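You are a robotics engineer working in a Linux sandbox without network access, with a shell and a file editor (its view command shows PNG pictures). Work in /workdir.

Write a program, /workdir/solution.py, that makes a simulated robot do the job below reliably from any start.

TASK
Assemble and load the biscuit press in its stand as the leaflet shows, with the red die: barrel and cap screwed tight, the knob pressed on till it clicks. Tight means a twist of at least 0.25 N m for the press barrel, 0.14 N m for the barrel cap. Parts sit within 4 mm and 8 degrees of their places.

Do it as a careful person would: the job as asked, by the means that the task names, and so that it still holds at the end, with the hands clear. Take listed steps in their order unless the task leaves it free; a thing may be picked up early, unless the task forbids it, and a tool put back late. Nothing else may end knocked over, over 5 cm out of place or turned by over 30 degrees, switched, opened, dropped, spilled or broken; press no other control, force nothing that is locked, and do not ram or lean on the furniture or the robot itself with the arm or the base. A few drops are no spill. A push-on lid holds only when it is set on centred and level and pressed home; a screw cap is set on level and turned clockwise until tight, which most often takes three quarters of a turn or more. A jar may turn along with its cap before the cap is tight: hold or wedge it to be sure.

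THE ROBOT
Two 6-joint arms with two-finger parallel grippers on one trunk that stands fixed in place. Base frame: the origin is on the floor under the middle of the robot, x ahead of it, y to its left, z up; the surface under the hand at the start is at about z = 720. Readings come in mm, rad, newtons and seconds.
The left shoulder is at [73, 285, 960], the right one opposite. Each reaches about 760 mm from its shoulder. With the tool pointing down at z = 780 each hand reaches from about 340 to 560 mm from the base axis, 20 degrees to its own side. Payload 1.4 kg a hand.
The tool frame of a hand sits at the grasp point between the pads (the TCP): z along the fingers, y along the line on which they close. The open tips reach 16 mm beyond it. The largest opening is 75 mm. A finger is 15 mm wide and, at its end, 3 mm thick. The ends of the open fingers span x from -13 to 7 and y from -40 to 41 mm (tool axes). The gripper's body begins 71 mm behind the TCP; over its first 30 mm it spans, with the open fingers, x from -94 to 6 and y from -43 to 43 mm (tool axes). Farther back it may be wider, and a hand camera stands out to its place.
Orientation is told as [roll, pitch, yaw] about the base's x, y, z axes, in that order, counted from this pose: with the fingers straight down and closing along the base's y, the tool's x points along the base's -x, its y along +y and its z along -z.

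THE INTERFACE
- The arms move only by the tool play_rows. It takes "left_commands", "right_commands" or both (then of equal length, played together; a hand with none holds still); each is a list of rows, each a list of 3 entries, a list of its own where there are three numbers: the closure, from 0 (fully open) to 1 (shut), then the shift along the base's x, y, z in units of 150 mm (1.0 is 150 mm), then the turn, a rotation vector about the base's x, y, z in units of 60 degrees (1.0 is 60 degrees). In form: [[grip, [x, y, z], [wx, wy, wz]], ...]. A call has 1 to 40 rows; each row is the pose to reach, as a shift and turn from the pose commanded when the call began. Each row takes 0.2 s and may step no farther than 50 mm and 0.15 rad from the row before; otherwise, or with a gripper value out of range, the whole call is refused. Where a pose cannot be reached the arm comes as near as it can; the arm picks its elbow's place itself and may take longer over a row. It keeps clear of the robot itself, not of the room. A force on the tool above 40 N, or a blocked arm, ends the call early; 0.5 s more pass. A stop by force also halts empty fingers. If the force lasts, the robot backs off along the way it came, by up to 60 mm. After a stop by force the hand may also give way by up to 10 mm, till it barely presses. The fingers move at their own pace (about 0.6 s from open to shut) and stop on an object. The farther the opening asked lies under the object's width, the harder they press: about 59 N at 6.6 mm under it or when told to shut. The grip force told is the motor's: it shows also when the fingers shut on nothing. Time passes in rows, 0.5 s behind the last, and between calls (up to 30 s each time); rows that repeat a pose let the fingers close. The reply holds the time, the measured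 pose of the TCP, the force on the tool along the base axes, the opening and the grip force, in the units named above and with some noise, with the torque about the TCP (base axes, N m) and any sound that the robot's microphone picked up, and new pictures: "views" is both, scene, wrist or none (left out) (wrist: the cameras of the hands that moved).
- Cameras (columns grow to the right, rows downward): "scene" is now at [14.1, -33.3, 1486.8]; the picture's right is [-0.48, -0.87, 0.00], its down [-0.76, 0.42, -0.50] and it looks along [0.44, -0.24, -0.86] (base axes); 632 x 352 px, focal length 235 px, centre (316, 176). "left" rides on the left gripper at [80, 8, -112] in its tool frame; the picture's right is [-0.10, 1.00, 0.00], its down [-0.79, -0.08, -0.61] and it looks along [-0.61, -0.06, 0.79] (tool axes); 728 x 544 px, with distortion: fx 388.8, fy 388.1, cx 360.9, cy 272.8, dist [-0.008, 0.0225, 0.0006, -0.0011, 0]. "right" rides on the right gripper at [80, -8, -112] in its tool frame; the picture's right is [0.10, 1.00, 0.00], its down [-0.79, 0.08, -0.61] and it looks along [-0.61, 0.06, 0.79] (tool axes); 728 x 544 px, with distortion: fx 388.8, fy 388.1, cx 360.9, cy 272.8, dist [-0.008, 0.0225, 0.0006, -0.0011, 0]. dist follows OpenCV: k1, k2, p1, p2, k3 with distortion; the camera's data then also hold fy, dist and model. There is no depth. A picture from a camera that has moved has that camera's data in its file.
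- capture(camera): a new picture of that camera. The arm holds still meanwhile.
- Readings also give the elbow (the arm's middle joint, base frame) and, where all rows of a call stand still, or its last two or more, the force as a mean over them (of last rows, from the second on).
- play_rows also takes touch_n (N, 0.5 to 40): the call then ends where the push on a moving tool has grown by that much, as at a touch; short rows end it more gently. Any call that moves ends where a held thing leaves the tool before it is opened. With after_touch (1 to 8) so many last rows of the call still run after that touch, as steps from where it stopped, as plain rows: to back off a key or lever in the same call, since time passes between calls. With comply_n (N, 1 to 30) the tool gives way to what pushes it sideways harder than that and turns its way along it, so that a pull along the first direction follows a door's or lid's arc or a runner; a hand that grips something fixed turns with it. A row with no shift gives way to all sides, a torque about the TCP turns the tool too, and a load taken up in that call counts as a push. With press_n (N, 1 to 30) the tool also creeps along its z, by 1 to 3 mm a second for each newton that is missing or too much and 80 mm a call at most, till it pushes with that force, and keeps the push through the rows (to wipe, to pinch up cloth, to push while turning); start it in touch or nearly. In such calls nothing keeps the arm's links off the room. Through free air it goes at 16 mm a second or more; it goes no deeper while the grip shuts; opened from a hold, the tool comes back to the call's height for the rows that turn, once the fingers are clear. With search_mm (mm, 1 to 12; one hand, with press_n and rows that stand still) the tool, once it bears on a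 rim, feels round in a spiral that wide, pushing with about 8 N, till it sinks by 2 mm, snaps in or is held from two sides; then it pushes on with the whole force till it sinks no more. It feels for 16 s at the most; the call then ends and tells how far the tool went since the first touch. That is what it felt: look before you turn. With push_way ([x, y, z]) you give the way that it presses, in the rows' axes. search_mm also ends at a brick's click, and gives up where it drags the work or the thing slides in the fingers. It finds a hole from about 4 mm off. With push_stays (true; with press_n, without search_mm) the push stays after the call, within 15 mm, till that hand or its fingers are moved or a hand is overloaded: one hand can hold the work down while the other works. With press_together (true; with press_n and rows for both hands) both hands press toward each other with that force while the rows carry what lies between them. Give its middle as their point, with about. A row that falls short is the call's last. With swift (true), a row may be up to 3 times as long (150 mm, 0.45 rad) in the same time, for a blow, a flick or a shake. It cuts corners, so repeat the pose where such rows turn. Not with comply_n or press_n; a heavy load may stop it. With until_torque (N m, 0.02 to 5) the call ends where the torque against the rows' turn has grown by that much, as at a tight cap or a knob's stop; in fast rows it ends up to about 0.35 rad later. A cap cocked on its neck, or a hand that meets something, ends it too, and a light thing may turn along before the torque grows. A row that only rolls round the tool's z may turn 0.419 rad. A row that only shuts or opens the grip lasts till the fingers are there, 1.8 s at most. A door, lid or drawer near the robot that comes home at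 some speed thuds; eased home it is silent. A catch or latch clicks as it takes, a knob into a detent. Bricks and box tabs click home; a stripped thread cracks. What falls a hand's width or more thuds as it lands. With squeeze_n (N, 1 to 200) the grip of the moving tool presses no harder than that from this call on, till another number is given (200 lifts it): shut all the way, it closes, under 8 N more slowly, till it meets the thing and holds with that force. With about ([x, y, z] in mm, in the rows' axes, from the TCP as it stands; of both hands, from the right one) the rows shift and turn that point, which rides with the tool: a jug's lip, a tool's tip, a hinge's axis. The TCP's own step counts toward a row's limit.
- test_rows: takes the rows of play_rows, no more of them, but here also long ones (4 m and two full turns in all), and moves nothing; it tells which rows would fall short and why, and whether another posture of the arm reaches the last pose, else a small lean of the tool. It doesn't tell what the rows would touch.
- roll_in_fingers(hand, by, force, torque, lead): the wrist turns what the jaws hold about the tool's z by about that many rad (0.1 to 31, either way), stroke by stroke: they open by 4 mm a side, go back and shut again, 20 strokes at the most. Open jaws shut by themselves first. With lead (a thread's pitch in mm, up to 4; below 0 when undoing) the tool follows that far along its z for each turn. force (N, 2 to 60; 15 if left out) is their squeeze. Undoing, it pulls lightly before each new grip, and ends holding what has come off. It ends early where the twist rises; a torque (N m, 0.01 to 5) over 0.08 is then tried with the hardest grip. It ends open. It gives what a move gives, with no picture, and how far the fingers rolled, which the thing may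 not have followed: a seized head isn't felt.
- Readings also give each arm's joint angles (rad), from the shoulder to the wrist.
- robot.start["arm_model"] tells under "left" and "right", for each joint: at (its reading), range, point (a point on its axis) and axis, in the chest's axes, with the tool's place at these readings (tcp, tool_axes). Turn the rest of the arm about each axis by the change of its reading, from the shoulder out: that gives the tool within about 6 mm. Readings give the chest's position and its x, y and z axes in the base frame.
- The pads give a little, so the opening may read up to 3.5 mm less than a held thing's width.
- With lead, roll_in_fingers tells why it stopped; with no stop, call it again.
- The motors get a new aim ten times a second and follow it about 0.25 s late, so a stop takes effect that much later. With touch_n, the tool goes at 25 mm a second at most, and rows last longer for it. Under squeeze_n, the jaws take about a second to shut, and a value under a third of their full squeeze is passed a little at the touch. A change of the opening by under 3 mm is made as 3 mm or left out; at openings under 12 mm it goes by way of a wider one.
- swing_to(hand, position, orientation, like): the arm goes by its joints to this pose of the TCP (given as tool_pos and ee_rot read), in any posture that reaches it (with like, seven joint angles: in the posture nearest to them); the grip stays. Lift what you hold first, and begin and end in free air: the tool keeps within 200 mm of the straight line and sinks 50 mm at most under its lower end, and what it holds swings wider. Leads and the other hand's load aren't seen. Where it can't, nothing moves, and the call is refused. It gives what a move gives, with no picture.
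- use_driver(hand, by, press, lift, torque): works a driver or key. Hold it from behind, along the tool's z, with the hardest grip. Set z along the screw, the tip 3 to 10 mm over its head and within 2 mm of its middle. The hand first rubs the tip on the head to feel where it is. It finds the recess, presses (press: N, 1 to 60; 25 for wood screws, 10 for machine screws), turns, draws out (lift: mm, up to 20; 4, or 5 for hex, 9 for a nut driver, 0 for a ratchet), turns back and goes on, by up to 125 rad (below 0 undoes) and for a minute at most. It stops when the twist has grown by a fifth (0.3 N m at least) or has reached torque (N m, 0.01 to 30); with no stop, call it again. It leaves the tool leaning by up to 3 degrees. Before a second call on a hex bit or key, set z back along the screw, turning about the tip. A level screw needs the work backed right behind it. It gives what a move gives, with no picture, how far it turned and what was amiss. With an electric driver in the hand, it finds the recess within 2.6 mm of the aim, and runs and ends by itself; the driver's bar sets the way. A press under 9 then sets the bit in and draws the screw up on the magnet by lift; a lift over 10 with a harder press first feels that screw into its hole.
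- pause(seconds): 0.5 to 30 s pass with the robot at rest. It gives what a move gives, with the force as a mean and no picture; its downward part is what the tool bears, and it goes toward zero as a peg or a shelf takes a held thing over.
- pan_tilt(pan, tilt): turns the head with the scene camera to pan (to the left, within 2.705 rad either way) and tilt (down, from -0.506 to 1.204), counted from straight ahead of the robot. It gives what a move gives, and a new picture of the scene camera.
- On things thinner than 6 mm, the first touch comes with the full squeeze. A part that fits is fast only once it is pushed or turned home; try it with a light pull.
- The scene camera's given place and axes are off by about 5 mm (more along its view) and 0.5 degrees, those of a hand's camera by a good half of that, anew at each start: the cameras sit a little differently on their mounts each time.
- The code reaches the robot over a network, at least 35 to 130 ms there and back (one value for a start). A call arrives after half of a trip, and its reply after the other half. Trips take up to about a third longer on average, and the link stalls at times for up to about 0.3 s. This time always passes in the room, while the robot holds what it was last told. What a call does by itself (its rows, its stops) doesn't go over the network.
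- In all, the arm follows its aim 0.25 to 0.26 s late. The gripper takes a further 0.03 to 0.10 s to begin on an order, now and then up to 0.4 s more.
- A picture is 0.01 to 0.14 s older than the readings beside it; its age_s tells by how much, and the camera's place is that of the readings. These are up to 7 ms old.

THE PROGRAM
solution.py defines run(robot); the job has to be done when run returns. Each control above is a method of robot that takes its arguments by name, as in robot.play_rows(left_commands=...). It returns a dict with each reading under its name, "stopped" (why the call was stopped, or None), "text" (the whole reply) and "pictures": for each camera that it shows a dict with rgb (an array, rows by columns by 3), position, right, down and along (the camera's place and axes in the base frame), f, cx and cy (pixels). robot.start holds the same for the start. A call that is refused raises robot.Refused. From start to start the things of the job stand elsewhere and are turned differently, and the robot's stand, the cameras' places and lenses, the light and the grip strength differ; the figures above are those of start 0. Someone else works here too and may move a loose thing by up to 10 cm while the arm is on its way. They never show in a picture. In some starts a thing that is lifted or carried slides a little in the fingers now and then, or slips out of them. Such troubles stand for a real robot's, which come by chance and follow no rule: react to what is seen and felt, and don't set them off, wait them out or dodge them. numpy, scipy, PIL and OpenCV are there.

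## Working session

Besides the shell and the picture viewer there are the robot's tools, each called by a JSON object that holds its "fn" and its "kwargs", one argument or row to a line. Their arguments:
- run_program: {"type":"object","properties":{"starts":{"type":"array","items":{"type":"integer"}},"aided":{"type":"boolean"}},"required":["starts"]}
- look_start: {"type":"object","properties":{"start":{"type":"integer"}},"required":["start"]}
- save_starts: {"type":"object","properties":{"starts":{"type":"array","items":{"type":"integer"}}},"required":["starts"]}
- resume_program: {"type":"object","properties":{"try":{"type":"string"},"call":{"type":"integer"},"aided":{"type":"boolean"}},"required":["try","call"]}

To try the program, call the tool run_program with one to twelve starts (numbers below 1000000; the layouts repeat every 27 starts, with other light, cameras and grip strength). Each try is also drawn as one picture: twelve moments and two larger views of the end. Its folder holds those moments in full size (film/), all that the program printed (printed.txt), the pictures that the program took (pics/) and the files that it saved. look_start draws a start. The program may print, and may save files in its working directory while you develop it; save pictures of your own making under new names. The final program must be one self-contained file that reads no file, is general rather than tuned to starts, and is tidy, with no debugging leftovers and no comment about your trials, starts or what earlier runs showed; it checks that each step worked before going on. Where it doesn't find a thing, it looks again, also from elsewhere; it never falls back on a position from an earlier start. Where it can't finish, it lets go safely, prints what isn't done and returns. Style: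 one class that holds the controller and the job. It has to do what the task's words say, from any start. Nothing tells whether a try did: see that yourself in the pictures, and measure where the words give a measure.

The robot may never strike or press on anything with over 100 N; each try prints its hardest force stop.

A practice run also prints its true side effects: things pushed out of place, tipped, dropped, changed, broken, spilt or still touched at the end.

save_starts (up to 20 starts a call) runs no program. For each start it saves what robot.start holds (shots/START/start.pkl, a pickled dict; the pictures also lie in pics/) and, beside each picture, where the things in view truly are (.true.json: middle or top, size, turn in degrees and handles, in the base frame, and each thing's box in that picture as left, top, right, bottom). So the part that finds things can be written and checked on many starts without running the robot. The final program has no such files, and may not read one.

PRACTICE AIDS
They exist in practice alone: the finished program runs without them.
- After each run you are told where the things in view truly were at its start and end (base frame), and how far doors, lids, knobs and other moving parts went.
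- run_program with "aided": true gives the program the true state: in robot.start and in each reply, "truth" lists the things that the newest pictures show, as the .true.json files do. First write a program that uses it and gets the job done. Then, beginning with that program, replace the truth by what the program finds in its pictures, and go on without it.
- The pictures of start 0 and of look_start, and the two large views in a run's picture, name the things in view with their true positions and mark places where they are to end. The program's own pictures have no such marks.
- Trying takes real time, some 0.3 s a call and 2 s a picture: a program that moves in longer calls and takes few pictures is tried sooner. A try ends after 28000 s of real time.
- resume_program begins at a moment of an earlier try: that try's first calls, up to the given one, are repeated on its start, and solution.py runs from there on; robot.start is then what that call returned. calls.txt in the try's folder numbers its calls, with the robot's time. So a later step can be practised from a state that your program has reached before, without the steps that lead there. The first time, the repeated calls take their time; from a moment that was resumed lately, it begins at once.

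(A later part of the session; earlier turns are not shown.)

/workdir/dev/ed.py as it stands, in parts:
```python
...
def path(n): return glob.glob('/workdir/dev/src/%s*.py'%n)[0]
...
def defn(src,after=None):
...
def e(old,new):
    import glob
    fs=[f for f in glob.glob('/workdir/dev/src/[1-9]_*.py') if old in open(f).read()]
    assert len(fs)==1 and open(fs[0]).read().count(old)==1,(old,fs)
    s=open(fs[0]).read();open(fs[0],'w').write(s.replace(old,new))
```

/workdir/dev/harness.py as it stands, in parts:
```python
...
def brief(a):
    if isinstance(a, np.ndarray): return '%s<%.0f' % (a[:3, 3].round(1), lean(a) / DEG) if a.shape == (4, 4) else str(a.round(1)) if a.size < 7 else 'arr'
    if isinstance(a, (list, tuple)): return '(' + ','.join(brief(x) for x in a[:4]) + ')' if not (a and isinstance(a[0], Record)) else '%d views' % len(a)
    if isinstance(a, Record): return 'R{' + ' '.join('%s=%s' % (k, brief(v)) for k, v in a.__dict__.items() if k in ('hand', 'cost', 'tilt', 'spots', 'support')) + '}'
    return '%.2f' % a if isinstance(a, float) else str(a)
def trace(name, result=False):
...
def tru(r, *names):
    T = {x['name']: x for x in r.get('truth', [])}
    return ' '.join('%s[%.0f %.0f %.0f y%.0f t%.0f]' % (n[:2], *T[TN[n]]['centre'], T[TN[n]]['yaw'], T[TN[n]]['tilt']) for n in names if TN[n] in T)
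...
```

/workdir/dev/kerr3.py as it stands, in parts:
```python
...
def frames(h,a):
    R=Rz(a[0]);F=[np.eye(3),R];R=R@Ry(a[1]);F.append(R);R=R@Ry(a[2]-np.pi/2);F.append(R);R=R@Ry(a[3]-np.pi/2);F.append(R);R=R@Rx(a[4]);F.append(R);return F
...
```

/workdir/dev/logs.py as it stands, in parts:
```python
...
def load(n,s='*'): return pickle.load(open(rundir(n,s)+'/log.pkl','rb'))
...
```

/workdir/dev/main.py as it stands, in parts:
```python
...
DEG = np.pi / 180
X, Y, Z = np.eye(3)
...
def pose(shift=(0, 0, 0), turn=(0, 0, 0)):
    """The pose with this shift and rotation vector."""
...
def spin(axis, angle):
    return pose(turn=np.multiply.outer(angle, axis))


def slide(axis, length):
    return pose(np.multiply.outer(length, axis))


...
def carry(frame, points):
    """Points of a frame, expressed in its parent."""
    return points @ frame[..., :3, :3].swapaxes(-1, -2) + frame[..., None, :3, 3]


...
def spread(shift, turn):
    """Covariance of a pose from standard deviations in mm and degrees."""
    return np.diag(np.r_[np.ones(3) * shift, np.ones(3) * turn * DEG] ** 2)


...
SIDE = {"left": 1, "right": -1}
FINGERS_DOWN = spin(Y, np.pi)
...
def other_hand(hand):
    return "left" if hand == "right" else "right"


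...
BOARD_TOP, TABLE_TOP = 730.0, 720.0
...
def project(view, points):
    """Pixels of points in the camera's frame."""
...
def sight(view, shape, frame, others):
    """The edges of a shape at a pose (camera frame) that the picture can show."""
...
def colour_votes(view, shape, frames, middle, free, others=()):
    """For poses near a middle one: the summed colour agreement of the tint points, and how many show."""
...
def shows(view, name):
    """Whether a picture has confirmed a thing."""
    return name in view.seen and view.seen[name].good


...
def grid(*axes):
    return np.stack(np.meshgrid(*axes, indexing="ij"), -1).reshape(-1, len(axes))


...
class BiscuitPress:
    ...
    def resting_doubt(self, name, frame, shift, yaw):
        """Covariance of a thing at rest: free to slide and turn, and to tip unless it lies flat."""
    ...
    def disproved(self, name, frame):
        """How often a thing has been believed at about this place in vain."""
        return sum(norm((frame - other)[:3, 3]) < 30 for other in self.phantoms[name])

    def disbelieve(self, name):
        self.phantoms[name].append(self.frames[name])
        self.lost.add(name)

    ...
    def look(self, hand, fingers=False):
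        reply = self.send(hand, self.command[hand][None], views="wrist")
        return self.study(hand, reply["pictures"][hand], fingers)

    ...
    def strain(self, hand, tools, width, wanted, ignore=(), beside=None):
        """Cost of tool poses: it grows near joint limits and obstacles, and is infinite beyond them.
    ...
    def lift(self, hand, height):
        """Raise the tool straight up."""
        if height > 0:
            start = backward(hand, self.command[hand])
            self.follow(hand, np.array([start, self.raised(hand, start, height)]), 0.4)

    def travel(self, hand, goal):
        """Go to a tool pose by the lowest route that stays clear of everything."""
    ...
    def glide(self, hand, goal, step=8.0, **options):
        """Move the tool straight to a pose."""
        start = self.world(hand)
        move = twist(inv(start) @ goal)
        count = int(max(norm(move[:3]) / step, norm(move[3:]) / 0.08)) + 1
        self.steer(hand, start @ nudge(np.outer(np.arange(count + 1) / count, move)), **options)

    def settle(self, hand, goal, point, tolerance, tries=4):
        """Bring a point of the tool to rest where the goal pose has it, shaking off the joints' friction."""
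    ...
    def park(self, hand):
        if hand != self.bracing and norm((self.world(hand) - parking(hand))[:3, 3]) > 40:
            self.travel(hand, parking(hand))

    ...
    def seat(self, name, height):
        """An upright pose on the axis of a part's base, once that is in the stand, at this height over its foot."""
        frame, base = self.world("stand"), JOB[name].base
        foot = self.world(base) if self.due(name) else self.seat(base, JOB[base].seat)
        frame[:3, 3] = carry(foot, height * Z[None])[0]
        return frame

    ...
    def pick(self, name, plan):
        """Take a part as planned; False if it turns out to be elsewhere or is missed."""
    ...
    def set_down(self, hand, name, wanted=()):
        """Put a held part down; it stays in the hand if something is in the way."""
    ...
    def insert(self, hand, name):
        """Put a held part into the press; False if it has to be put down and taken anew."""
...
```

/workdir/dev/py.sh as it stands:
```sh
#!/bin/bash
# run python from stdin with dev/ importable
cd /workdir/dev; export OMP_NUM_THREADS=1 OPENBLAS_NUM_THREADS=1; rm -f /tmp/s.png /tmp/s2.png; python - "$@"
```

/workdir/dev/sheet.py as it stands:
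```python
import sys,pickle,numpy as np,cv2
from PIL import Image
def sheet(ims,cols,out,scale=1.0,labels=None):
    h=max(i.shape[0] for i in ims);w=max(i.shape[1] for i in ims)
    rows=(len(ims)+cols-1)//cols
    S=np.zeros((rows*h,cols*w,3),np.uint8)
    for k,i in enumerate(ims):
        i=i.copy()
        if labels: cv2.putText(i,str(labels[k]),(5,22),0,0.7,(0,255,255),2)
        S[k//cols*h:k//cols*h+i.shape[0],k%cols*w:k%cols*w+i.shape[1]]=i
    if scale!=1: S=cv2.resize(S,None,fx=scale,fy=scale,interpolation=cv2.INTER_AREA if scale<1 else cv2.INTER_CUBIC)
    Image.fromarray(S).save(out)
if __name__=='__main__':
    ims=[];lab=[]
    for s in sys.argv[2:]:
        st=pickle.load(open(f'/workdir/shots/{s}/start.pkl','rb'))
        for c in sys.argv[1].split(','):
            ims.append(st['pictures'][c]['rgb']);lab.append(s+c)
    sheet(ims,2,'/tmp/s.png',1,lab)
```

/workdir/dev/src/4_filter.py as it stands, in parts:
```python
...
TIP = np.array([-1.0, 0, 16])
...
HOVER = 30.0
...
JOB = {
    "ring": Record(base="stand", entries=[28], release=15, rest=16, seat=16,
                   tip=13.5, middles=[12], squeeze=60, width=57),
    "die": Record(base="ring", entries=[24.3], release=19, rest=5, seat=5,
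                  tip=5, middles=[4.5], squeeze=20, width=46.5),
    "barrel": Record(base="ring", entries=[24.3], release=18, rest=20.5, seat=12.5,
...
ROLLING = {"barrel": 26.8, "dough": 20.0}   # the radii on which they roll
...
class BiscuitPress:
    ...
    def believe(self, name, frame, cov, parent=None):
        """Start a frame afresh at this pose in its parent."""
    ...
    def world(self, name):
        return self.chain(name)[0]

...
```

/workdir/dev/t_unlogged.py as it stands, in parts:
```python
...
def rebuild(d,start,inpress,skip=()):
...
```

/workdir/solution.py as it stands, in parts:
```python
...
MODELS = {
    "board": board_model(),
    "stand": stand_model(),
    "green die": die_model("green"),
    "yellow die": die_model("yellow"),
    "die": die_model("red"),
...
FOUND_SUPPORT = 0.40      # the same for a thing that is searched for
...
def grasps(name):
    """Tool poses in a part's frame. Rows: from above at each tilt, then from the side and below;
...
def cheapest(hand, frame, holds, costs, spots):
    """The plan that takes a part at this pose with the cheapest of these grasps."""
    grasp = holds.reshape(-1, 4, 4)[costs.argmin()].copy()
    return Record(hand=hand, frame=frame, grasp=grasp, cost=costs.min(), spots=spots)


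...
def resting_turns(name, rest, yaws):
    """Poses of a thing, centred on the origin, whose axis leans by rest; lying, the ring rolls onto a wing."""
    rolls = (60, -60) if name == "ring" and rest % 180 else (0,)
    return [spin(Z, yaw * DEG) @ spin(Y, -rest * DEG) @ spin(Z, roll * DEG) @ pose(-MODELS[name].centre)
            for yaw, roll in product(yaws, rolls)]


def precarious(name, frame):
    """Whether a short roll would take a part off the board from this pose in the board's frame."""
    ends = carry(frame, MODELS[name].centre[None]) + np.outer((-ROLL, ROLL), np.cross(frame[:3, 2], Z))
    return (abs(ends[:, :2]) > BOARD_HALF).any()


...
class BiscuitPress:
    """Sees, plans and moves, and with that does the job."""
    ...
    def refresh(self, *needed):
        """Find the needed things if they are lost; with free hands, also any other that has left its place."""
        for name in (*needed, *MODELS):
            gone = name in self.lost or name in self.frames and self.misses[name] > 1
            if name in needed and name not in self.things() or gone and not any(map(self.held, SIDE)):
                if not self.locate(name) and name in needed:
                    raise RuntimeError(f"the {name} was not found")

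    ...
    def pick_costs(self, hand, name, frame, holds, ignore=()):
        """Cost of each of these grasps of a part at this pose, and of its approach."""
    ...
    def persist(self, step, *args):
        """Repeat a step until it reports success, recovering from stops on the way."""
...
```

```bash
cd /workdir/dev; ./py.sh <<'E'
from ed import *
defn('''
    def plan_roll(self, name):
        """The hand, the way and the first pose that roll a part on the table toward the board, or None."""
        frame = self.world(name)
        centre, way = carry(frame, JOB[name].middles[0] * Z[None])[0], np.cross(frame[:3, 2], Z)
        if name not in ROLLING or centre[2] > TABLE_TOP + ROLLING[name] + 5:
            return None
        way *= ROLLING[name] * np.sign(way @ (self.world("board")[:3, 3] - centre))
        asides, swings, tilts, rolls = grid((-10, 0, 10), (-10, 0, 10), (55, 60, 65, 70), (-90, 90)).T
        tips = centre + 0.7 * ROLLING[name] * Z - 0.8 * way + np.outer(asides, frame[:3, 2])
        tools = (pose(tips) @ spin(Z, np.arctan2(-way[1], -way[0]) + swings * DEG) @ spin(Y, -tilts * DEG)
                 @ spin(Z, rolls * DEG) @ FINGERS_DOWN @ pose(-TIP))
        # Where the part has room, so have the fingertips: only the way on from there is checked.
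        costs = {hand: sum(self.strain(hand, slide(way, on) @ tools, 0, 16, [name]) for on in (1.5, 2.5, 3.5))
                 + (abs(asides) + abs(swings) + tilts) / 50 for hand in SIDE}
        hand = min(SIDE, key=lambda hand: costs[hand].min())
        return (hand, way, tools[costs[hand].argmin()]) if np.isfinite(costs[hand].min()) else None
''')
defn('''
    def roll_nearer(self, name, hand, way, tool):
        """Draw the shut fingertips lightly over a lying part from behind; the way is as long as its radius."""
        before = self.world(name)
        self.park(other_hand(hand))
        self.opening[hand] = 0
        self.travel(hand, pose(norm(way) * Z + 2 * way) @ tool)
        if shows(self.look(hand), name):
            tool = pose((self.world(name) - before)[:3, 3]) @ tool
            above = pose(0.4 * norm(way) * Z + 0.3 * way) @ tool
            self.glide(hand, above, 8, touch_n=15)
            self.settle(hand, above, TIP, 1.5, 2)
            self.lost.add(name)
            for goal in (tool, slide(way, 3.5) @ tool):
                self.glide(hand, goal, 3)
        else:
            self.disbelieve(name)
''')
defn('''
    def fetch(self, name):
        """Take a part, and put it down again if the plan says so; one out of reach is rolled nearer or sought anew."""
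        plan = self.plan(name)
        if np.isfinite(plan.cost):
            if self.pick(name, plan) and plan.spots:
                self.set_down(plan.hand, name, plan.spots)
        elif roll := self.plan_roll(name):
            self.roll_nearer(name, *roll)
        elif self.disproved(name, self.frames[name]):
            raise RuntimeError(f"the {name} is out of reach")
        else:
            self.disbelieve(name)
''')
E
cat build.py; cat x_drop.py; ls *.py; sed -n 44,60p ../runs/057_start147/calls.txt; sed -n 1,80p harness.py 2>/dev/null | cut -c1-220
```

```text
import glob,sys,os,pickle,base64,zlib
src=''.join(open(f).read() for f in sorted(glob.glob('/workdir/dev/src/[0-9]*.py')))
open('/workdir/dev/main.py','w').write(src)
args=[a for a in sys.argv[1:] if ':' not in a];res=[a for a in sys.argv[1:] if ':' in a]
if args:
    if args[0]!='final': src+='\n\n'+open('/workdir/dev/harness.py').read()+'\n'+''.join(open('/workdir/dev/'+a+'.py').read() for a in args if a!='dev')
    if res:  # RUN:START:CALL -> state at an 'advance' snapshot
        run,start,call=map(int,res[0].split(':'));d=glob.glob('/workdir/runs/%03d_start%d*'%(run,start))[0]
        calls,snaps=pickle.load(open(d+'/log.pkl','rb'));k,n,a,st=[x for x in snaps if x[0] in('advance','mark') and x[1]==call][-1]
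        src+='\nRESUME=%r\n'%base64.b64encode(zlib.compress(pickle.dumps((calls[0][2],n,a,st))));print('resume',d,n,a)
    open('/workdir/solution.py','w').write(src)

PLAIN = [(302, 147, 1021), (303, 392, 949)]
def grab(b, name):
    b.refresh('stand', name)
    if b.parents[name] in SIDE: return True
    if b.parents[name] == 'stand' and b.in_place(name): raise RuntimeError('fell into place')
    if upset(b.world(name)) == 0 and not b.due(name) and np.isfinite((p := b.plan(name)).cost): b.pick(name, p)
    else: b.fetch(name)
    return False
def drop(b, name, rng):
    hand = b.parents[name]; S = b.world('stand')[:3, 3]
    for _ in range(300):
        a, r = rng.uniform(0, 7), rng.uniform(30 if name in ('ring', 'die') else 60, 100)
        at = pose(S + (r * np.cos(a), r * np.sin(a), rng.uniform(50, 110)), Z * rng.uniform(0, 7)) @ pose(turn=rng.normal(0, .15, 3))
        tool = at @ inv(b.frames[name])
        if (abs((inv(b.world('board')) @ at)[:2, 3]) < BOARD_HALF - 60).all() and b.strain(hand, tool[None], 75, 16, [name])[0] < 3: break
    else: raise RuntimeError('no drop spot')
    b.travel(hand, tool); b.attach(name, 'board', spread(1, 1)); b.lost.add(name)
    b.grip(hand, 75); b.note(b.robot.pause(seconds=2))
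_find = BiscuitPress.find
def find(b, name, views, needed=FOUND_SUPPORT):
    ok = _find(b, name, views, needed)
    if name in JOB and 'knob' in b.frames: log('   FOUND' if ok else '   NOTFOUND', name, ok and brief(b.world(name) @ pose(MODELS[name].centre)), tru(b.reply, name), 'stand', brief(b.world('stand')), tru(b.reply, 'stand'))
    return ok
BiscuitPress.find = find
def put(b, name): return b.in_place(name) or b.advance(name)
def last_truth(b, name, lo):
    return next((t for c in b.robot.calls[lo + 1:] if c[2].get('pictures') and (t := tru(c[2], name))), 'unseen')
def body(b):
    global ATTEMPTS
    if min(norm(np.subtract(b.reply['left_tool_pos'], k)) for k in PLAIN) < 3: return b.run()
    rng = np.random.default_rng(abs(int(10 * sum(b.reply['left_tool_pos']))))
    b.persist(b.survey); b.persist(b.secure, 'barrel'); JOB['plunger'].release = 80; ATTEMPTS = 8
    for name, count in dict(ring=1, die=1, barrel=rng.integers(2), dough=1, plunger=2, cap=2, knob=2).items():
        lo = b.robot.n
        try:
            b.persist(grab, b, name)
            for _ in range(count):
                drop(b, name, rng); lo = b.robot.n; b.phantoms[name].clear()
                b.persist(grab, b, name); print('RECOVERED', name, lo, b.robot.n, last_truth(b, name, lo))
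            if b.due(name) and name not in ('cap', 'knob'): b.persist(put, b, name)
            else: b.persist(b.withdraw)
        except (RuntimeError, InterruptedError) as e:
            print('FAILED', name, lo, b.robot.n, e, last_truth(b, name, lo))
            if isinstance(e, InterruptedError): b.recover(str(e))
            b.persist(b.withdraw)
    b.persist(b.withdraw); print('done')
ba.py
base.py
build.py
cal1.py
ed.py
fake.py
final_035.py
final_036.py
final_049.py
final_052.py
final_054.py
final_057.py
fing.py
geo.py
harness.py
kerr.py
kerr2.py
kerr3.py
kin.py
logs.py
main.py
ov.py
ps.py
rl.py
sheet.py
t_board.py
t_body.py
t_body2.py
t_cap.py
t_cap2.py
t_cmp.py
t_crop.py
t_dbg.py
t_far.py
t_filter.py
t_find.py
t_first.py
t_flip.py
t_inn.py
t_lag.py
t_lying.py
t_match.py
t_mem.py
t_mis.py
t_peck.py
t_plan.py
t_refind.py
t_refit.py
t_rel.py
t_rod.py
t_rod2.py
t_roll.py
t_spot.py
t_sup.py
t_unlogged.py
truths.py
vis.py
x_body.py
x_die.py
x_drop.py
x_far.py
x_flip.py
x_flip2.py
x_jig.py
x_kp.py
x_lag.py
x_lim.py
x_press.py
x_pull.py
x_survey.py
x_tamp.py
x_two.py
44 122.3 s play_rows
45 123.1 s play_rows
46 138.7 s play_rows
47 142.6 s play_rows
48 143.4 s play_rows
49 145.6 s play_rows
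50 146.4 s play_rows
51 148.6 s play_rows
52 149.4 s play_rows
53 151.8 s play_rows
54 154.5 s play_rows
55 155.3 s play_rows
56 157.7 s play_rows
57 158.5 s play_rows
58 160.8 s play_rows
59 161.7 s play_rows
60 193.1 s play_rows
# ======================= dev harness =======================
import pickle, time, copy, traceback, os
np.set_printoptions(precision=2, suppress=True, linewidth=220)
LOGF = open('out.txt', 'w', buffering=1)
def log(*a): print(*a, file=LOGF)
def slim(r): return {**r, "pictures": {c: {a: x for a, x in p.items() if a != "rgb"} for c, p in (r.get("pictures") or {}).items()}}
class Tap:
    def __init__(s, r): s.r = r; s.start = r.start; s.Refused = r.Refused; s.calls = [('start', {}, r.start)]; s.n = 0
    def __getattr__(s, name):
        def f(**k):
            t = time.time(); r = getattr(s.r, name)(**k); s.n += 1; s.calls.append((name, k, slim(r)))
            o = {a: b for a, b in k.items() if not a.endswith('_commands') and a != 'views'}
            h = next((a[:-9] for a in k if a.endswith('_commands')), None)
            if h and name != 'test_rows' and (set(o) - {'touch_n'} or r.get('stopped')):
                extra = [l for l in r['text'].split('\n') if not l.startswith(('t:', 'left_', 'right_', 'chest', 'head pan', 'left joints', 'right joints', 'truth', 'views', 'picture'))]
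                log('   #%d' % s.n, h, len(k[h + '_commands']), o, 'F', r[h + '_wrist_force'], 'M', r[h + '_moment'], 'w', r[h + '_gripper_width'], r[h + '_finger_force'], '|', ' '.join(extra)[:400])
            else:
                for l in r.get('text', '').split('\n'):
                    if 'sound' in l or 'heard' in l: log('   #%d' % s.n, l[:200])
            return r
        return f
def state(b): return copy.deepcopy({k: v for k, v in b.__dict__.items() if k not in ('robot', 'reply')})
SNAPS = []
def brief(a):
    if isinstance(a, np.ndarray): return '%s<%.0f' % (a[:3, 3].round(1), lean(a) / DEG) if a.shape == (4, 4) else str(a.round(1)) if a.size < 7 else 'arr'
    if isinstance(a, (list, tuple)): return '(' + ','.join(brief(x) for x in a[:4]) + ')' if not (a and isinstance(a[0], Record)) else '%d views' % len(a)
    if isinstance(a, Record): return 'R{' + ' '.join('%s=%s' % (k, brief(v)) for k, v in a.__dict__.items() if k in ('hand', 'cost', 'tilt', 'spots', 'support')) + '}'
    return '%.2f' % a if isinstance(a, float) else str(a)
def trace(name, result=False):
    f = getattr(BiscuitPress, name, None)
    if f is None: return
    def g(b, *a, **k):
        if not result: log('#%d t%.0f %s' % (b.robot.n, b.reply['t'], name), *map(brief, a)); SNAPS.append((name, b.robot.n, a, state(b))) if name in CHECKPOINTS else None
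        t = time.time(); r = f(b, *a, **k)
        if result: log('#%d t%.0f %s' % (b.robot.n, b.reply['t'], name), *map(brief, a), '->', brief(r), '%.1fs' % (time.time() - t))
        return r
    setattr(BiscuitPress, name, g)
CHECKPOINTS = ('advance', 'survey', 'secure')
_study = BiscuitPress.study
def study(b, hand, picture, fingers=False):
    pre = state(b); SNAPS.append(('study', b.robot.n, (hand, fingers), pre))
    v = _study(b, hand, picture, fingers); SNAPS.append(('studied', b.robot.n, (hand, v.eye), state(b)))
    log('   #%d look %s' % (b.robot.n, hand), ' '.join('%s%s:%.2f/%.0f' % ('' if x.good else '!', k.replace(' die', ''), x.support, x.surprise) for k, x in v.seen.items()))
    return v
BiscuitPress.study = study
for n_ in 'survey secure advance push_stand pick insert screw set_down recover locate withdraw check_seat shift_plunger'.split(): trace(n_)
for n_ in 'find plan enter tighten wind brace click_on plough plan_shift'.split(): trace(n_, True)
def miss(b, name):
    e = (b.world(name) @ pose(MODELS[name].centre) - b.seat(name, MODELS[name].centre[2]))[:3, 3]
    return 'xy %s h %.1f lean %.1f' % (e[:2].round(1), b.height(name), lean(b.world(name)) / DEG)
_in_place = BiscuitPress.in_place
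def in_place(b, name):
    r = _in_place(b, name)
    if b.parents[name] == 'stand': log('   in_place', name, r, miss(b, name), tru(b.reply, *b.watch))
    return r
BiscuitPress.in_place = in_place
TN = {'stand': 'press stand', 'ring': 'winged nose ring', 'die': 'flower die', 'barrel': 'press barrel', 'dough': 'dough log', 'plunger': 'plunger', 'cap': 'barrel cap', 'knob': 'plunger knob'}
def tru(r, *names):
    T = {x['name']: x for x in r.get('truth', [])}
    return ' '.join('%s[%.0f %.0f %.0f y%.0f t%.0f]' % (n[:2], *T[TN[n]]['centre'], T[TN[n]]['yaw'], T[TN[n]]['tilt']) for n in names if TN[n] in T)
BiscuitPress.watch = ('stand',)
_advance = BiscuitPress.advance
def advance(b, name):
    BiscuitPress.watch = ('stand', name) + ('plunger',) * (name == 'knob'); return _advance(b, name)
BiscuitPress.advance = advance
_bear = BiscuitPress.bear
def bear(b, hand, goal=None, force=0.0, torque=0.0):
    w0 = b.world(hand); ok = _bear(b, hand, goal, force, torque); r = b.reply; w = b.world(hand); goal = w0 if goal is None else goal
    log('      #%d bear %.1f %.2f' % (b.robot.n, force, torque), 'F', r[hand + '_wrist_force'], 'M', r[hand + '_moment'], 'off', (w - goal)[:3, 3].round(1), (twist(w @ inv(goal))[3:] / DEG).round(1), 'z %.1f' % w[2, 3], 
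    return ok
BiscuitPress.bear = bear
_send = BiscuitPress.send
def send(b, hand, tools, **k):
    try: return _send(b, hand, tools, **k)
    except InterruptedError as e:
        log('   #%d STOP' % b.robot.n, e, '|', ' < '.join(f.name for f in traceback.extract_stack()[-2::-1] if f.name not in ('g', 'f', '<module>'))[:120]); raise
BiscuitPress.send = send
def finish(b):
    try:
        for n in b.things(): log('end', n, b.parents[n], brief(b.world(n) @ pose(MODELS[n].centre)), brief(b.frames[n]))
```

```bash
cd /workdir/dev; sed -n 80,120p harness.py | cut -c1-200; cat > x_roll.py <<'E'

trace('roll_nearer')
_find = BiscuitPress.find
def find(b, name, views, needed=FOUND_SUPPORT):
    ok = _find(b, name, views, needed)
    if name in ROLLING: print('   FOUND' if ok else '   NOTFOUND', b.robot.n, name, ok and brief(b.frames[name] @ pose(MODELS[name].centre)), tru(b.reply, name))
    return ok
BiscuitPress.find = find
def stood(b, name):
    b.refresh('stand', name)
    if b.parents[name] in SIDE or not precarious(name, b.frames[name]): return True
    b.fetch(name)
def body(b):
    global ATTEMPTS
    ATTEMPTS = 6
    b.persist(b.survey); b.persist(b.secure, 'barrel'); print('barrel secured', b.robot.n)
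    name = 'dough'
    spots = [b.world('board') @ pose((x, y, 10)) @ t for x in range(-250, 100, 50) for y in (205,) for t in resting_turns(name, 90, (0, 180))]
    opts = []
    for hand in SIDE:
        pick = b.pick_costs(hand, name, b.world(name), grasps(name))
        for s in spots:
            opts.append(cheapest(hand, b.world(name), grasps(name), pick + b.pick_costs(hand, name, s, grasps(name), [name]).min(1, keepdims=True), [s]))
    p = min(opts, key=lambda p: p.cost); print('lay', p.cost)
    if np.isfinite(p.cost) and b.pick(name, p):
        b.set_down(p.hand, name, p.spots); print(brief(b.frames[name] @ pose(MODELS[name].centre)), tru(b.reply, name))
        b.roll_nearer(name, *b.plan_roll(name)); b.persist(stood, b, name); print('dough fetched')
    b.persist(b.withdraw)
E
python build.py x_roll
```

```text
        for n in b.things(): log('end', n, b.parents[n], brief(b.world(n) @ pose(MODELS[n].centre)), brief(b.frames[n]))
    except Exception: pass
    calls = [(n, k, {**r, 'pictures': {c: {a: x for a, x in p.items() if a != 'rgb'} for c, p in (r.get('pictures') or {}).items()}}) for n, k, r in b.robot.calls]
    pickle.dump((calls, SNAPS), open('log.pkl', 'wb'))
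def job(b, until=None):
    names = list(JOB)
    if not hasattr(b, 'first'): b.persist(b.survey)
    for name in names[names.index(getattr(b, 'first', 'ring')):names.index(until) if until else None]: b.persist(b.advance, name)
def body(b):
    if hasattr(b, 'first'): job(b); b.home is None or b.persist(b.put_stand_back); b.persist(b.withdraw)
    else: b.run()
def run(robot):
    tap = Tap(robot)
    if 'RESUME' in globals():
        import base64, zlib
        tap.start, tap.n, a, st = pickle.loads(zlib.decompress(base64.b64decode(RESUME)))
        b = BiscuitPress(tap); b.__dict__.update(st); b.reply = robot.start; b.first = a[0]
        tap.calls = [('start', {}, tap.start)] + [('skip', {}, {})] * (tap.n - 1) + [('resume', {}, {**robot.start, 'pictures': {}})]
    else:
        for h in SIDE: tap.start.setdefault('pictures', {}).setdefault(h, dict(position=[0, 0, 0], right=[1, 0, 0], down=[0, 1, 0], along=[0, 0, 1]))
        b = BiscuitPress(tap)
    try: body(b)
    except Exception: log(traceback.format_exc()); print(traceback.format_exc()[-600:])
    finally: finish(b)
_rub = BiscuitPress.rub
def rub(b, hand, name, goal, height):
    h0, n0 = b.height(name), b.robot.n; _rub(b, hand, name, goal, height)
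    if b.robot.n > n0: log('   #%d rub %s x%d %.1f -> %.1f (%.1f)' % (b.robot.n, name, b.robot.n - n0, h0, b.height(name), height), tru(b.reply, *b.watch))
BiscuitPress.rub = rub
_plough = BiscuitPress.plough
def plough(b, hand, tool, way, length):
    _s = b.send
    def s(h, tools, **k):
        r = _s(h, tools, **k); g = carry(b.world(h), TIP[None])[0] - carry(tool, TIP[None])[0]
        log('      #%d plough %.1f side %.1f up %.1f' % (b.robot.n, g @ way, g @ np.cross(Z, way), g[2]), 'F', r[h + '_wrist_force'], 'lead', (b.command[h] - b.reading(h))[:3, 3].round(), tru(r, 'stan
        return r
    b.send = s
    try: return _plough(b, hand, tool, way, length)
    finally: del b.send
BiscuitPress.plough = plough
```

{"fn": "resume_program", "kwargs": {
  "try": "057_start147",
  "call": 55,
  "aided": true
}}

```text
start 147: the program ran to its end; ended at 379 s after 65 calls; force stops 0; side effects: none; picture: runs/059_start147/film.png
truly, at the start (base frame, mm): press stand middle [383.0, -109.0, 744.0], turned -89.0 degrees; winged nose ring middle [266.0, 12.0, 742.0], turned 5.0 degrees; flower die middle [362.0, 80.0, 734.0], turned -53.0 degrees; dough log middle [510.0, -156.0, 765.0], turned -78.0 degrees; plunger middle [325.0, -340.0, 763.0], turned -13.0 degrees; press barrel middle [524.0, -35.0, 757.0], turned 115.0 degrees; barrel cap middle [553.0, -269.0, 737.0], turned 163.0 degrees; plunger knob middle [265.0, -132.0, 744.0], turned -14.0 degrees; white prep board middle [403.0, -109.0, 725.0], turned -89.0 degrees; clover die middle [406.0, 156.0, 734.0], turned -89.0 degrees; ring die middle [486.0, 132.0, 734.0], turned -89.0 degrees; cooking apple middle [371.0, -624.0, 666.0], turned -8.0 degrees; pasta roller crank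 middle [753.0, -345.0, 928.0], turned to -0.0 degrees (shut 0.0, open 360.0)
truly, at the end (base frame, mm): press stand middle [383.0, -109.0, 744.0], turned -89.0 degrees; winged nose ring middle [266.0, 12.0, 742.0], turned 5.0 degrees; flower die middle [362.0, 80.0, 734.0], turned -53.0 degrees; dough log middle [510.0, -156.0, 765.0], turned -78.0 degrees; plunger middle [325.0, -340.0, 763.0], turned -13.0 degrees; press barrel middle [416.0, -259.0, 757.0], turned -180.0 degrees; barrel cap middle [553.0, -269.0, 737.0], turned 163.0 degrees; plunger knob middle [265.0, -132.0, 744.0], turned -14.0 degrees; sugared doughnut middle [428.0, -669.0, 888.0]; clover die middle [406.0, 156.0, 734.0], turned -89.0 degrees; white prep board middle [403.0, -109.0, 725.0], turned -89.0 degrees; ring die middle [486.0, 132.0, 734.0], turned -89.0 degrees; cooking apple middle [371.0, -624.0, 666.0], turned -8.0 degrees; doughnut tray middle [475.0, -730.0, 878.0], turned -90.0 degrees
truly, parts that move: pasta roller crank turns from 0 (shut) to 360 (open) degrees: -0 at the start, -0 to -0 on the way, -0 at the end
   FOUND 12 dough [ 47.5 106.2  35. ]<0 do[510 -156 765 y-78 t0]
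   FOUND 12 barrel [-97.5 239.8  16.6]<90 ba[642 -10 747 y-176 t90]
Looking for the barrel again.
   FOUND 23 barrel [-94.5 220.5  16.7]<90 ba[623 -12 747 y-177 t90]
Looking for the barrel again.
   NOTFOUND 35 barrel False ba[603 -13 747 y3 t90]
   FOUND 42 barrel [-94.8 201.7  16.6]<90 ba[603 -13 747 y3 t90]
barrel secured 64
lay inf
```

```bash
cd /workdir/dev; cat > /tmp/t1.py <<'E'
import sys;sys.path.insert(0,'/workdir/dev')
from rl import *
b=BiscuitPress.__new__(BiscuitPress);b.__dict__.update(pickle.load(open(f'/tmp/b147.pkl','rb')));name='dough'
for k in ('ring','die','barrel'): b.believe(k,inv(b.world('stand'))@b.seat(k,JOB[k].seat),spread(1,1),'stand')
for x in (-250,-100,0,80,280):
    out=[]
    for y in (240,225,210,195,180,160):
        b.frames[name]=pose((x,y,10))@resting_turns(name,90,[0])[0];b.slack=4;r=b.plan_roll(name)
        fr=b.world(name);fr=[f@spin(Z,np.arctan2(f[2,1],f[2,0])) for f in (fr,fr@pose(2*MODELS[name].centre,np.pi*X))]
        c=min(b.pick_costs(h,name,f,grasps(name)).min() for h in SIDE for f in fr);out.append((y,r and r[0],round(float(c),1)))
    print(x,out,flush=True)
E
export OMP_NUM_THREADS=1 OPENBLAS_NUM_THREADS=1; python /tmp/t1.py > /tmp/a.txt 2>&1 &
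./py.sh <<'E'
from t_unlogged import *
b,look,P=rebuild('057_start141',141,['ring','die','barrel'],MODELS)
T=inv(pose((512,51,730),-92*DEG*Z))@pose((742,-285,740),X*np.pi/2)@pose(-MODELS['dough'].centre)
b.believe('dough',T,b.resting_doubt('dough',T,3,3),'board');ims=[]
for n in (346,349,363,396,398):
    v=look(n);r=v.seen['dough'];a,s=colour_votes(v,MODELS['dough'],r.frame[None],r.frame,v.free);print(n,r.support,r.surprise,a,s,{k:round(float(x.support),2) for k,x in v.seen.items()})
    im=np.array(Image.open(P[n]).convert('RGB'));c=project(v,carry(r.frame,MODELS['dough'].centre[None]))[0].astype(int)
    crop=cv2.resize(im[c[1]-70:c[1]+70,c[0]-70:c[0]+70],None,fx=3,fy=3,interpolation=cv2.INTER_CUBIC)
    for u in project(v,carry(r.frame,sight(v,MODELS['dough'],r.frame,[])[0])): cv2.circle(crop,tuple(((u-c+70.5)*3).astype(int)),1,(0,255,0),-1)
    ims.append(np.ascontiguousarray(crop[::-1,::-1]))
sheet(ims,5,'/tmp/s.png',0.9)
E
wait; cat /tmp/a.txt
```

```text
346 0.5796692870696666 0.513947011258597 [18.] [18.] {'stand': 0.87, 'board': 1.0, 'dough': 0.58, 'ring': 0.76}
349 0.46923076923076923 2.125440037214197 [18.] [18.] {'board': 0.93, 'dough': 0.47}
363 0.47015444550581986 0.2705682669134229 [18.] [18.] {'stand': 0.43, 'board': 0.72, 'dough': 0.47, 'barrel': 0.68, 'ring': 0.62}
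396 0.5449416053271846 2.159203453785346 [18.] [18.] {'stand': 0.8, 'board': 1.0, 'dough': 0.54, 'barrel': 0.7, 'ring': 0.66}
398 0.46923076923076923 4.7713105330489585 [18.] [18.] {'stand': 0.65, 'board': 0.98, 'dough': 0.47, 'barrel': 0.69, 'ring': 0.17}
-250 [(240, 'left', inf), (225, 'left', inf), (210, 'left', inf), (195, 'left', 2.1), (180, 'left', 1.5), (160, 'left', 1.9)]
-100 [(240, 'right', inf), (225, 'right', inf), (210, 'right', inf), (195, 'right', 6.4), (180, 'left', 2.4), (160, 'left', 4.5)]
0 [(240, 'right', inf), (225, 'right', inf), (210, 'right', inf), (195, 'right', 2.7), (180, None, 1.7), (160, None, 9.8)]
80 [(240, 'right', inf), (225, 'right', inf), (210, 'right', inf), (195, 'right', 2.1), (180, 'right', 1.5), (160, None, 7.4)]
280 [(240, 'right', inf), (225, 'right', inf), (210, 'right', inf), (195, 'right', 2.1), (180, 'right', 1.5), (160, 'right', 6.3)]
```

View /tmp/s.png

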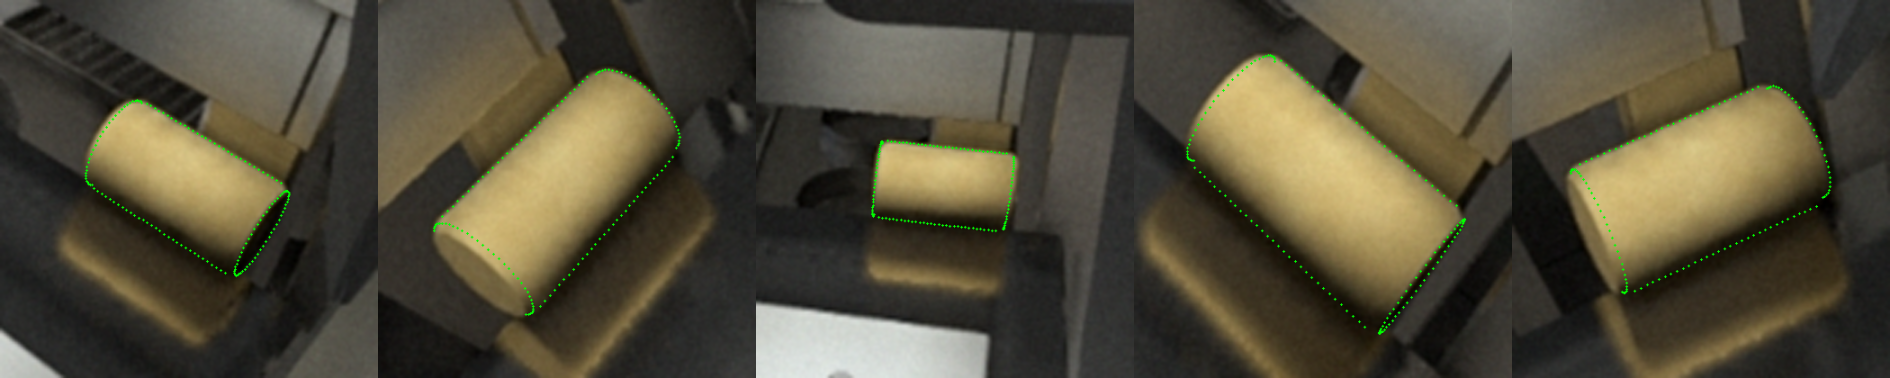

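```bash
cd /workdir/dev; ./py.sh <<'E'
from ed import *
defn('''
    def roll_nearer(self, name, hand, way, tool):
        """Draw the shut fingertips lightly over a lying part from behind; False if it is lost from sight.

        The way is as long as the part's radius.
        """
        before = self.world(name)
        self.park(other_hand(hand))
        self.opening[hand] = 0
        self.travel(hand, pose(norm(way) * Z + 2 * way) @ tool)
        if not shows(self.look(hand), name):
            return False
        tool = pose((self.world(name) - before)[:3, 3]) @ tool
        above = pose(0.4 * norm(way) * Z + 0.3 * way) @ tool
        self.glide(hand, above, 8, touch_n=15)
        self.settle(hand, above, TIP, 1.5, 2)
        for goal in (tool, slide(way, 3.5) @ tool):
            self.glide(hand, goal, 3)
        self.lift(hand, HOVER)
        frame = inv(self.world("board")) @ slide(way, 0.7) @ self.world(name)
        self.believe(name, frame, self.resting_doubt(name, frame, 6, 5), "board")
        return shows(self.look(hand), name)
''')
e('''            self.roll_nearer(name, *roll)
''','''            if not self.roll_nearer(name, *roll):
                self.disbelieve(name)
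''')
E
sed -i 's/for y in (205,)/for y in (194,)/; s/^trace(.roll_nearer.)/_rn = BiscuitPress.roll_nearer\ndef rn(b, name, *a):\n    r = _rn(b, name, *a); print("rolled", r, brief(b.frames[name] @ pose(MODELS[name].centre)), tru(b.reply, name)); return r\nBiscuitPress.roll_nearer = rn/' x_roll.py; python build.py x_roll
```

```text
(no output)
```

{"fn": "resume_program", "kwargs": {
  "try": "057_start147",
  "call": 55,
  "aided": true
}}

```text
start 147: the program ran to its end; ended at 467 s after 114 calls; force stops 0; side effects: press dough broken; picture: runs/060_start147/film.png
truly, at the start (base frame, mm): press stand middle [383.0, -109.0, 744.0], turned -89.0 degrees; winged nose ring middle [266.0, 12.0, 742.0], turned 5.0 degrees; flower die middle [362.0, 80.0, 734.0], turned -53.0 degrees; dough log middle [510.0, -156.0, 765.0], turned -78.0 degrees; plunger middle [325.0, -340.0, 763.0], turned -13.0 degrees; press barrel middle [524.0, -35.0, 757.0], turned 115.0 degrees; barrel cap middle [553.0, -269.0, 737.0], turned 163.0 degrees; plunger knob middle [265.0, -132.0, 744.0], turned -14.0 degrees; white prep board middle [403.0, -109.0, 725.0], turned -89.0 degrees; clover die middle [406.0, 156.0, 734.0], turned -89.0 degrees; ring die middle [486.0, 132.0, 734.0], turned -89.0 degrees; cooking apple middle [371.0, -624.0, 666.0], turned -8.0 degrees; pasta roller crank middle [753.0, -345.0, 928.0], turned to -0.0 degrees (shut 0.0, open 360.0)
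truly, at the end (base frame, mm): press stand middle [383.0, -109.0, 744.0], turned -89.0 degrees; winged nose ring middle [266.0, 12.0, 742.0], turned 5.0 degrees; flower die middle [362.0, 80.0, 734.0], turned -53.0 degrees; dough log middle [495.0, -52.0, 765.0], turned 46.0 degrees; plunger middle [325.0, -340.0, 763.0], turned -13.0 degrees; press barrel middle [399.0, -259.0, 757.0], turned 1.0 degrees; barrel cap middle [553.0, -269.0, 737.0], turned 163.0 degrees; plunger knob middle [265.0, -132.0, 744.0], turned -14.0 degrees; sugared doughnut middle [428.0, -669.0, 888.0]; clover die middle [406.0, 156.0, 734.0], turned -89.0 degrees; white prep board middle [403.0, -109.0, 725.0], turned -89.0 degrees; sugared doughnut middle [520.0, -671.0, 888.0]; ring die middle [486.0, 132.0, 734.0], turned -89.0 degrees; doughnut tray middle [475.0, -730.0, 878.0], turned -90.0 degrees; cooking apple middle [371.0, -624.0, 666.0], turned -8.0 degrees
truly, parts that move: pasta roller crank turns from 0 (shut) to 360 (open) degrees: -0 at the start, -0 to -0 on the way, -0 at the end
   FOUND 12 dough [ 47.9 106.   35. ]<0 do[510 -156 765 y-78 t0]
   FOUND 12 barrel [-97.5 240.4  16.5]<90 ba[642 -10 747 y-176 t90]
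rolled True [-96.7 231.3  16.6]<91 ba[633 -11 747 y-177 t90]
rolled True [-96.2 219.4  16.9]<91 ba[621 -12 747 y-177 t90]
rolled True [-95.9 189.3  16.7]<91 ba[591 -14 747 y2 t90]
barrel secured 60
lay 16.863639694848366
[-101.4  195.8    8.4]<91 do[598 -10 740 y180 t90]
rolled True [-98.2 164.4  10.2]<90 do[567 -10 740 y179 t90]
dough fetched
```

```bash
cd /workdir/dev; sed -n '/#6[0-9] /,$p' ../runs/060_start147/out.txt | cut -c1-210 | grep -v '^end'; ./py.sh <<'E'
from rl import *
calls,snaps=pickle.load(open('/workdir/runs/060_start147/log.pkl','rb'))
for n,(k,a,r) in enumerate(calls):
    if n>=64:
        h=next((x[:-9] for x in a if x.endswith('_commands')),None)
        if h: print(n,h[0],len(a[h+'_commands']),r[h+'_tool_pos'],r[h+'_wrist_force'],r[h+'_gripper_width'],r[h+'_finger_force'],[{k:v for k,v in x.items() if k in('centre','size','state')} for x in r.get('truth',[]) if 'dough log' in x['name']] if r['pictures'] else '')
E
```

```text
   #60 look right board:1.00/1 cap:0.68/0 barrel:0.72/3 plunger:0.47/0
#60 t343 secure barrel
#60 t343 pick dough R{hand=right cost=16.86 spots=([606.6  25.4 740. ]<90)}
   #62 look right stand:0.58/7 board:0.92/8 dough:0.65/1 cap:0.76/0 barrel:0.89/4 ring:0.57/10 plunger:0.46/0
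   #64 look right stand:0.60/5 board:0.85/4 dough:0.71/1 barrel:0.86/0 ring:0.37/0
   #66 look right stand:0.63/3 board:0.89/2 dough:0.75/2 barrel:0.74/1
   #68 right 1 {'squeeze_n': 3} F [-5.0, 2.2, 0.4] M [-0.03, -0.07, 0.0] w 36.3 1.6 | 
   #71 look right stand:0.55/2 board:0.88/2 dough:0.67/1 barrel:0.62/2 ring:0.41/12
#71 t362 set_down right dough ([606.6  25.4 740. ]<90)
   #74 look right board:1.00/1 green:0.88/1 yellow:1.00/0 die:0.89/2 dough:0.37/15
   #82 look right board:0.90/1 green:0.85/0 yellow:0.88/0 die:0.78/1 dough:0.84/2
   #84 look right board:0.88/0 dough:0.62/24
   #90 look right board:0.98/0 dough:0.89/11
#90 t409 plan dough -> R{hand=right cost=16.91 spots=([503.5 -50.2 730. ]<0)} 4.1s
#90 t409 pick dough R{hand=right cost=16.91 spots=([503.5 -50.2 730. ]<0)}
   #92 look right stand:0.91/3 board:0.76/7 green:0.81/2 yellow:0.86/1 die:0.82/1 dough:0.67/3
   #94 look right board:0.89/1 green:0.71/1 yellow:0.67/0 die:0.75/3 dough:0.71/4
   #96 look right board:0.74/1 green:0.65/2 yellow:0.72/1 die:0.91/1 dough:0.73/2
   #99 right 1 {'squeeze_n': 3} F [1.5, 0.5, 0.6] M [0.01, -0.03, -0.04] w 36.0 1.7 | 
   #102 look right board:1.00/1 green:0.79/0 yellow:0.88/1 die:0.78/1 dough:0.58/4
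#102 t436 set_down right dough ([503.5 -50.2 730. ]<0)
   #105 look right stand:0.61/3 board:1.00/0 die:0.70/3 dough:0.61/1 !ring:0.25/10
   #113 look right stand:0.73/3 board:0.97/1 yellow:0.43/0 die:0.88/9 !dough:0.35/1 barrel:0.67/3 !ring:0.31/6
#113 t463 withdraw
64 r 1 [512.0, -181.0, 818.6] [-0.2, -1.0, -0.1] 60.7 0.0 [{'centre': [510.0, -156.0, 765.0], 'size': [40.0, 40.0, 70.0]}]
65 r 2 [511.6, -159.7, 804.2] [-6.2, 1.3, 1.7] 60.7 0.1 
66 r 1 [512.0, -159.9, 804.2] [-0.8, 0.1, -0.7] 60.7 0.0 [{'centre': [510.0, -156.0, 765.0], 'size': [40.0, 40.0, 70.0]}]
67 r 9 [513.6, -161.7, 804.7] [1.9, 0.9, -0.1] 60.7 0.0 
68 r 1 [512.8, -161.8, 803.9] [-5.0, 2.2, 0.4] 36.3 1.6 
70 r 4 [511.7, -160.8, 827.9] [3.0, -0.7, -2.6] 33.0 4.5 
71 r 1 [511.9, -161.1, 827.8] [1.5, -0.5, -2.2] 33.0 4.4 [{'centre': [508.0, -156.0, 788.0], 'size': [40.0, 40.0, 70.0]}]
72 r 40 [549.8, -89.8, 786.3] [6.3, 1.4, -1.9] 33.0 4.6 
73 r 19 [601.7, -47.4, 769.9] [-0.9, 0.2, -0.1] 33.0 4.0 
74 r 1 [601.7, -47.4, 770.0] [-0.1, -0.6, 1.3] 33.0 4.5 [{'centre': [607.0, -14.0, 753.0], 'size': [40.0, 40.0, 70.0]}]
75 r 10 [597.3, -49.1, 739.9] [0.5, 0.8, 0.1] 33.0 4.3 
76 r 9 [596.1, -50.1, 738.7] [-0.7, 1.6, -0.9] 33.0 4.5 
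77 r 9 [597.7, -50.3, 740.1] [-0.3, 0.2, -0.5] 33.0 4.1 
78 r 2 [599.4, -49.0, 738.2] [-4.5, -1.3, 1.7] 33.0 4.2 
79 r 1 [599.0, -48.7, 738.9] [-1.4, 0.0, 0.2] 33.0 4.7 
80 r 1 [605.9, -48.2, 744.7] [2.1, 0.4, 1.7] 61.1 0.0 
81 r 7 [600.0, -49.3, 793.2] [-0.6, 0.6, -1.3] 61.1 0.2 
82 r 1 [600.1, -49.5, 793.2] [0.8, 1.0, -0.8] 61.1 0.1 [{'centre': [598.0, -10.0, 740.0], 'size': [40.0, 40.0, 70.0]}]
83 r 14 [568.9, -5.9, 781.8] [2.2, 1.7, 1.4] 12.2 0.1 
84 r 1 [568.6, -7.6, 779.1] [-3.0, -3.6, 1.1] 0.3 0.0 [{'centre': [598.0, -10.0, 740.0], 'size': [40.0, 40.0, 70.0]}]
85 r 5 [602.6, -11.2, 765.3] [-3.5, -2.1, 1.3] 0.3 0.0 
86 r 9 [603.3, -12.8, 764.8] [-0.3, -0.1, -0.2] 0.3 0.1 
87 r 4 [610.3, -11.5, 761.8] [-1.4, -2.4, 0.5] 0.3 0.0 
88 r 24 [539.6, -10.9, 757.3] [1.5, 1.0, -0.7] 0.3 0.1 
89 r 4 [540.3, -10.8, 786.9] [1.3, 0.1, -1.0] 0.3 0.1 
90 r 1 [540.2, -10.8, 786.6] [1.4, 1.3, -0.6] 0.3 0.1 [{'centre': [567.0, -10.0, 740.0], 'size': [40.0, 40.0, 70.0]}]
91 r 20 [568.7, -59.6, 791.6] [3.6, 0.2, 0.4] 60.4 0.1 
92 r 1 [568.5, -59.7, 791.3] [-0.1, 0.0, 0.0] 60.4 0.0 [{'centre': [567.0, -10.0, 740.0], 'size': [40.0, 40.0, 70.0]}]
93 r 4 [569.9, -33.2, 760.2] [-3.6, -1.2, 0.7] 60.4 0.0 
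94 r 1 [570.0, -33.3, 760.5] [-1.9, -0.2, 0.5] 60.4 0.0 [{'centre': [567.0, -10.0, 740.0], 'size': [40.0, 40.0, 70.0]}]
95 r 3 [570.3, -13.4, 746.9] [0.8, 0.0, -0.4] 60.4 0.0 
96 r 1 [570.4, -13.7, 747.0] [-1.2, -1.3, 0.2] 60.4 0.0 [{'centre': [567.0, -10.0, 740.0], 'size': [40.0, 40.0, 70.0]}]
97 r 9 [570.0, -13.8, 748.6] [7.9, 1.9, -2.5] 60.4 0.0 
98 r 9 [569.1, -15.0, 746.3] [-1.9, -1.0, 0.1] 60.4 0.0 
99 r 1 [568.9, -15.0, 743.6] [1.5, 0.5, 0.6] 36.0 1.7 
101 r 4 [564.3, -17.7, 764.1] [-0.5, -0.6, -0.6] 27.1 6.3 
102 r 1 [564.4, -17.7, 764.2] [-1.0, -0.8, -1.1] 27.1 6.4 [{'centre': [561.0, -14.0, 757.0], 'size': [40.0, 40.0, 70.0]}]
103 r 40 [491.2, -48.1, 844.4] [6.1, 0.3, -1.8] 27.1 6.5 
104 r 15 [495.2, -55.5, 789.9] [0.7, 0.3, 0.0] 27.1 6.4 
105 r 1 [495.2, -55.5, 789.9] [0.3, -0.3, -0.4] 27.1 6.4 [{'centre': [490.0, -49.0, 784.0], 'size': [40.0, 40.0, 70.0]}]
106 r 9 [495.0, -57.4, 771.0] [-0.2, 0.8, -1.4] 27.1 6.2 
107 r 9 [495.5, -57.8, 772.2] [1.0, -0.2, -1.4] 27.1 6.3 
108 r 9 [497.0, -57.4, 774.7] [0.0, 0.1, -1.5] 27.1 7.0 
109 r 2 [499.0, -55.6, 772.8] [-1.0, -0.2, -0.2] 27.1 6.5 
110 r 1 [499.2, -56.7, 770.9] [5.5, 1.1, -2.6] 27.1 6.6 
111 r 1 [499.0, -57.0, 770.4] [0.3, 0.0, -0.1] 61.1 0.0 
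112 r 7 [499.0, -56.9, 826.6] [-3.0, 0.4, -0.5] 61.1 0.1 
113 r 1 [499.2, -56.7, 826.8] [0.0, 0.1, -1.2] 61.1 0.0 [{'centre': [495.0, -52.0, 765.0], 'size': [40.0, 40.0, 70.0]}]
114 r 18 [269.3, -368.2, 1002.7] [0.6, 0.8, -0.1] 61.1 0.0 
```

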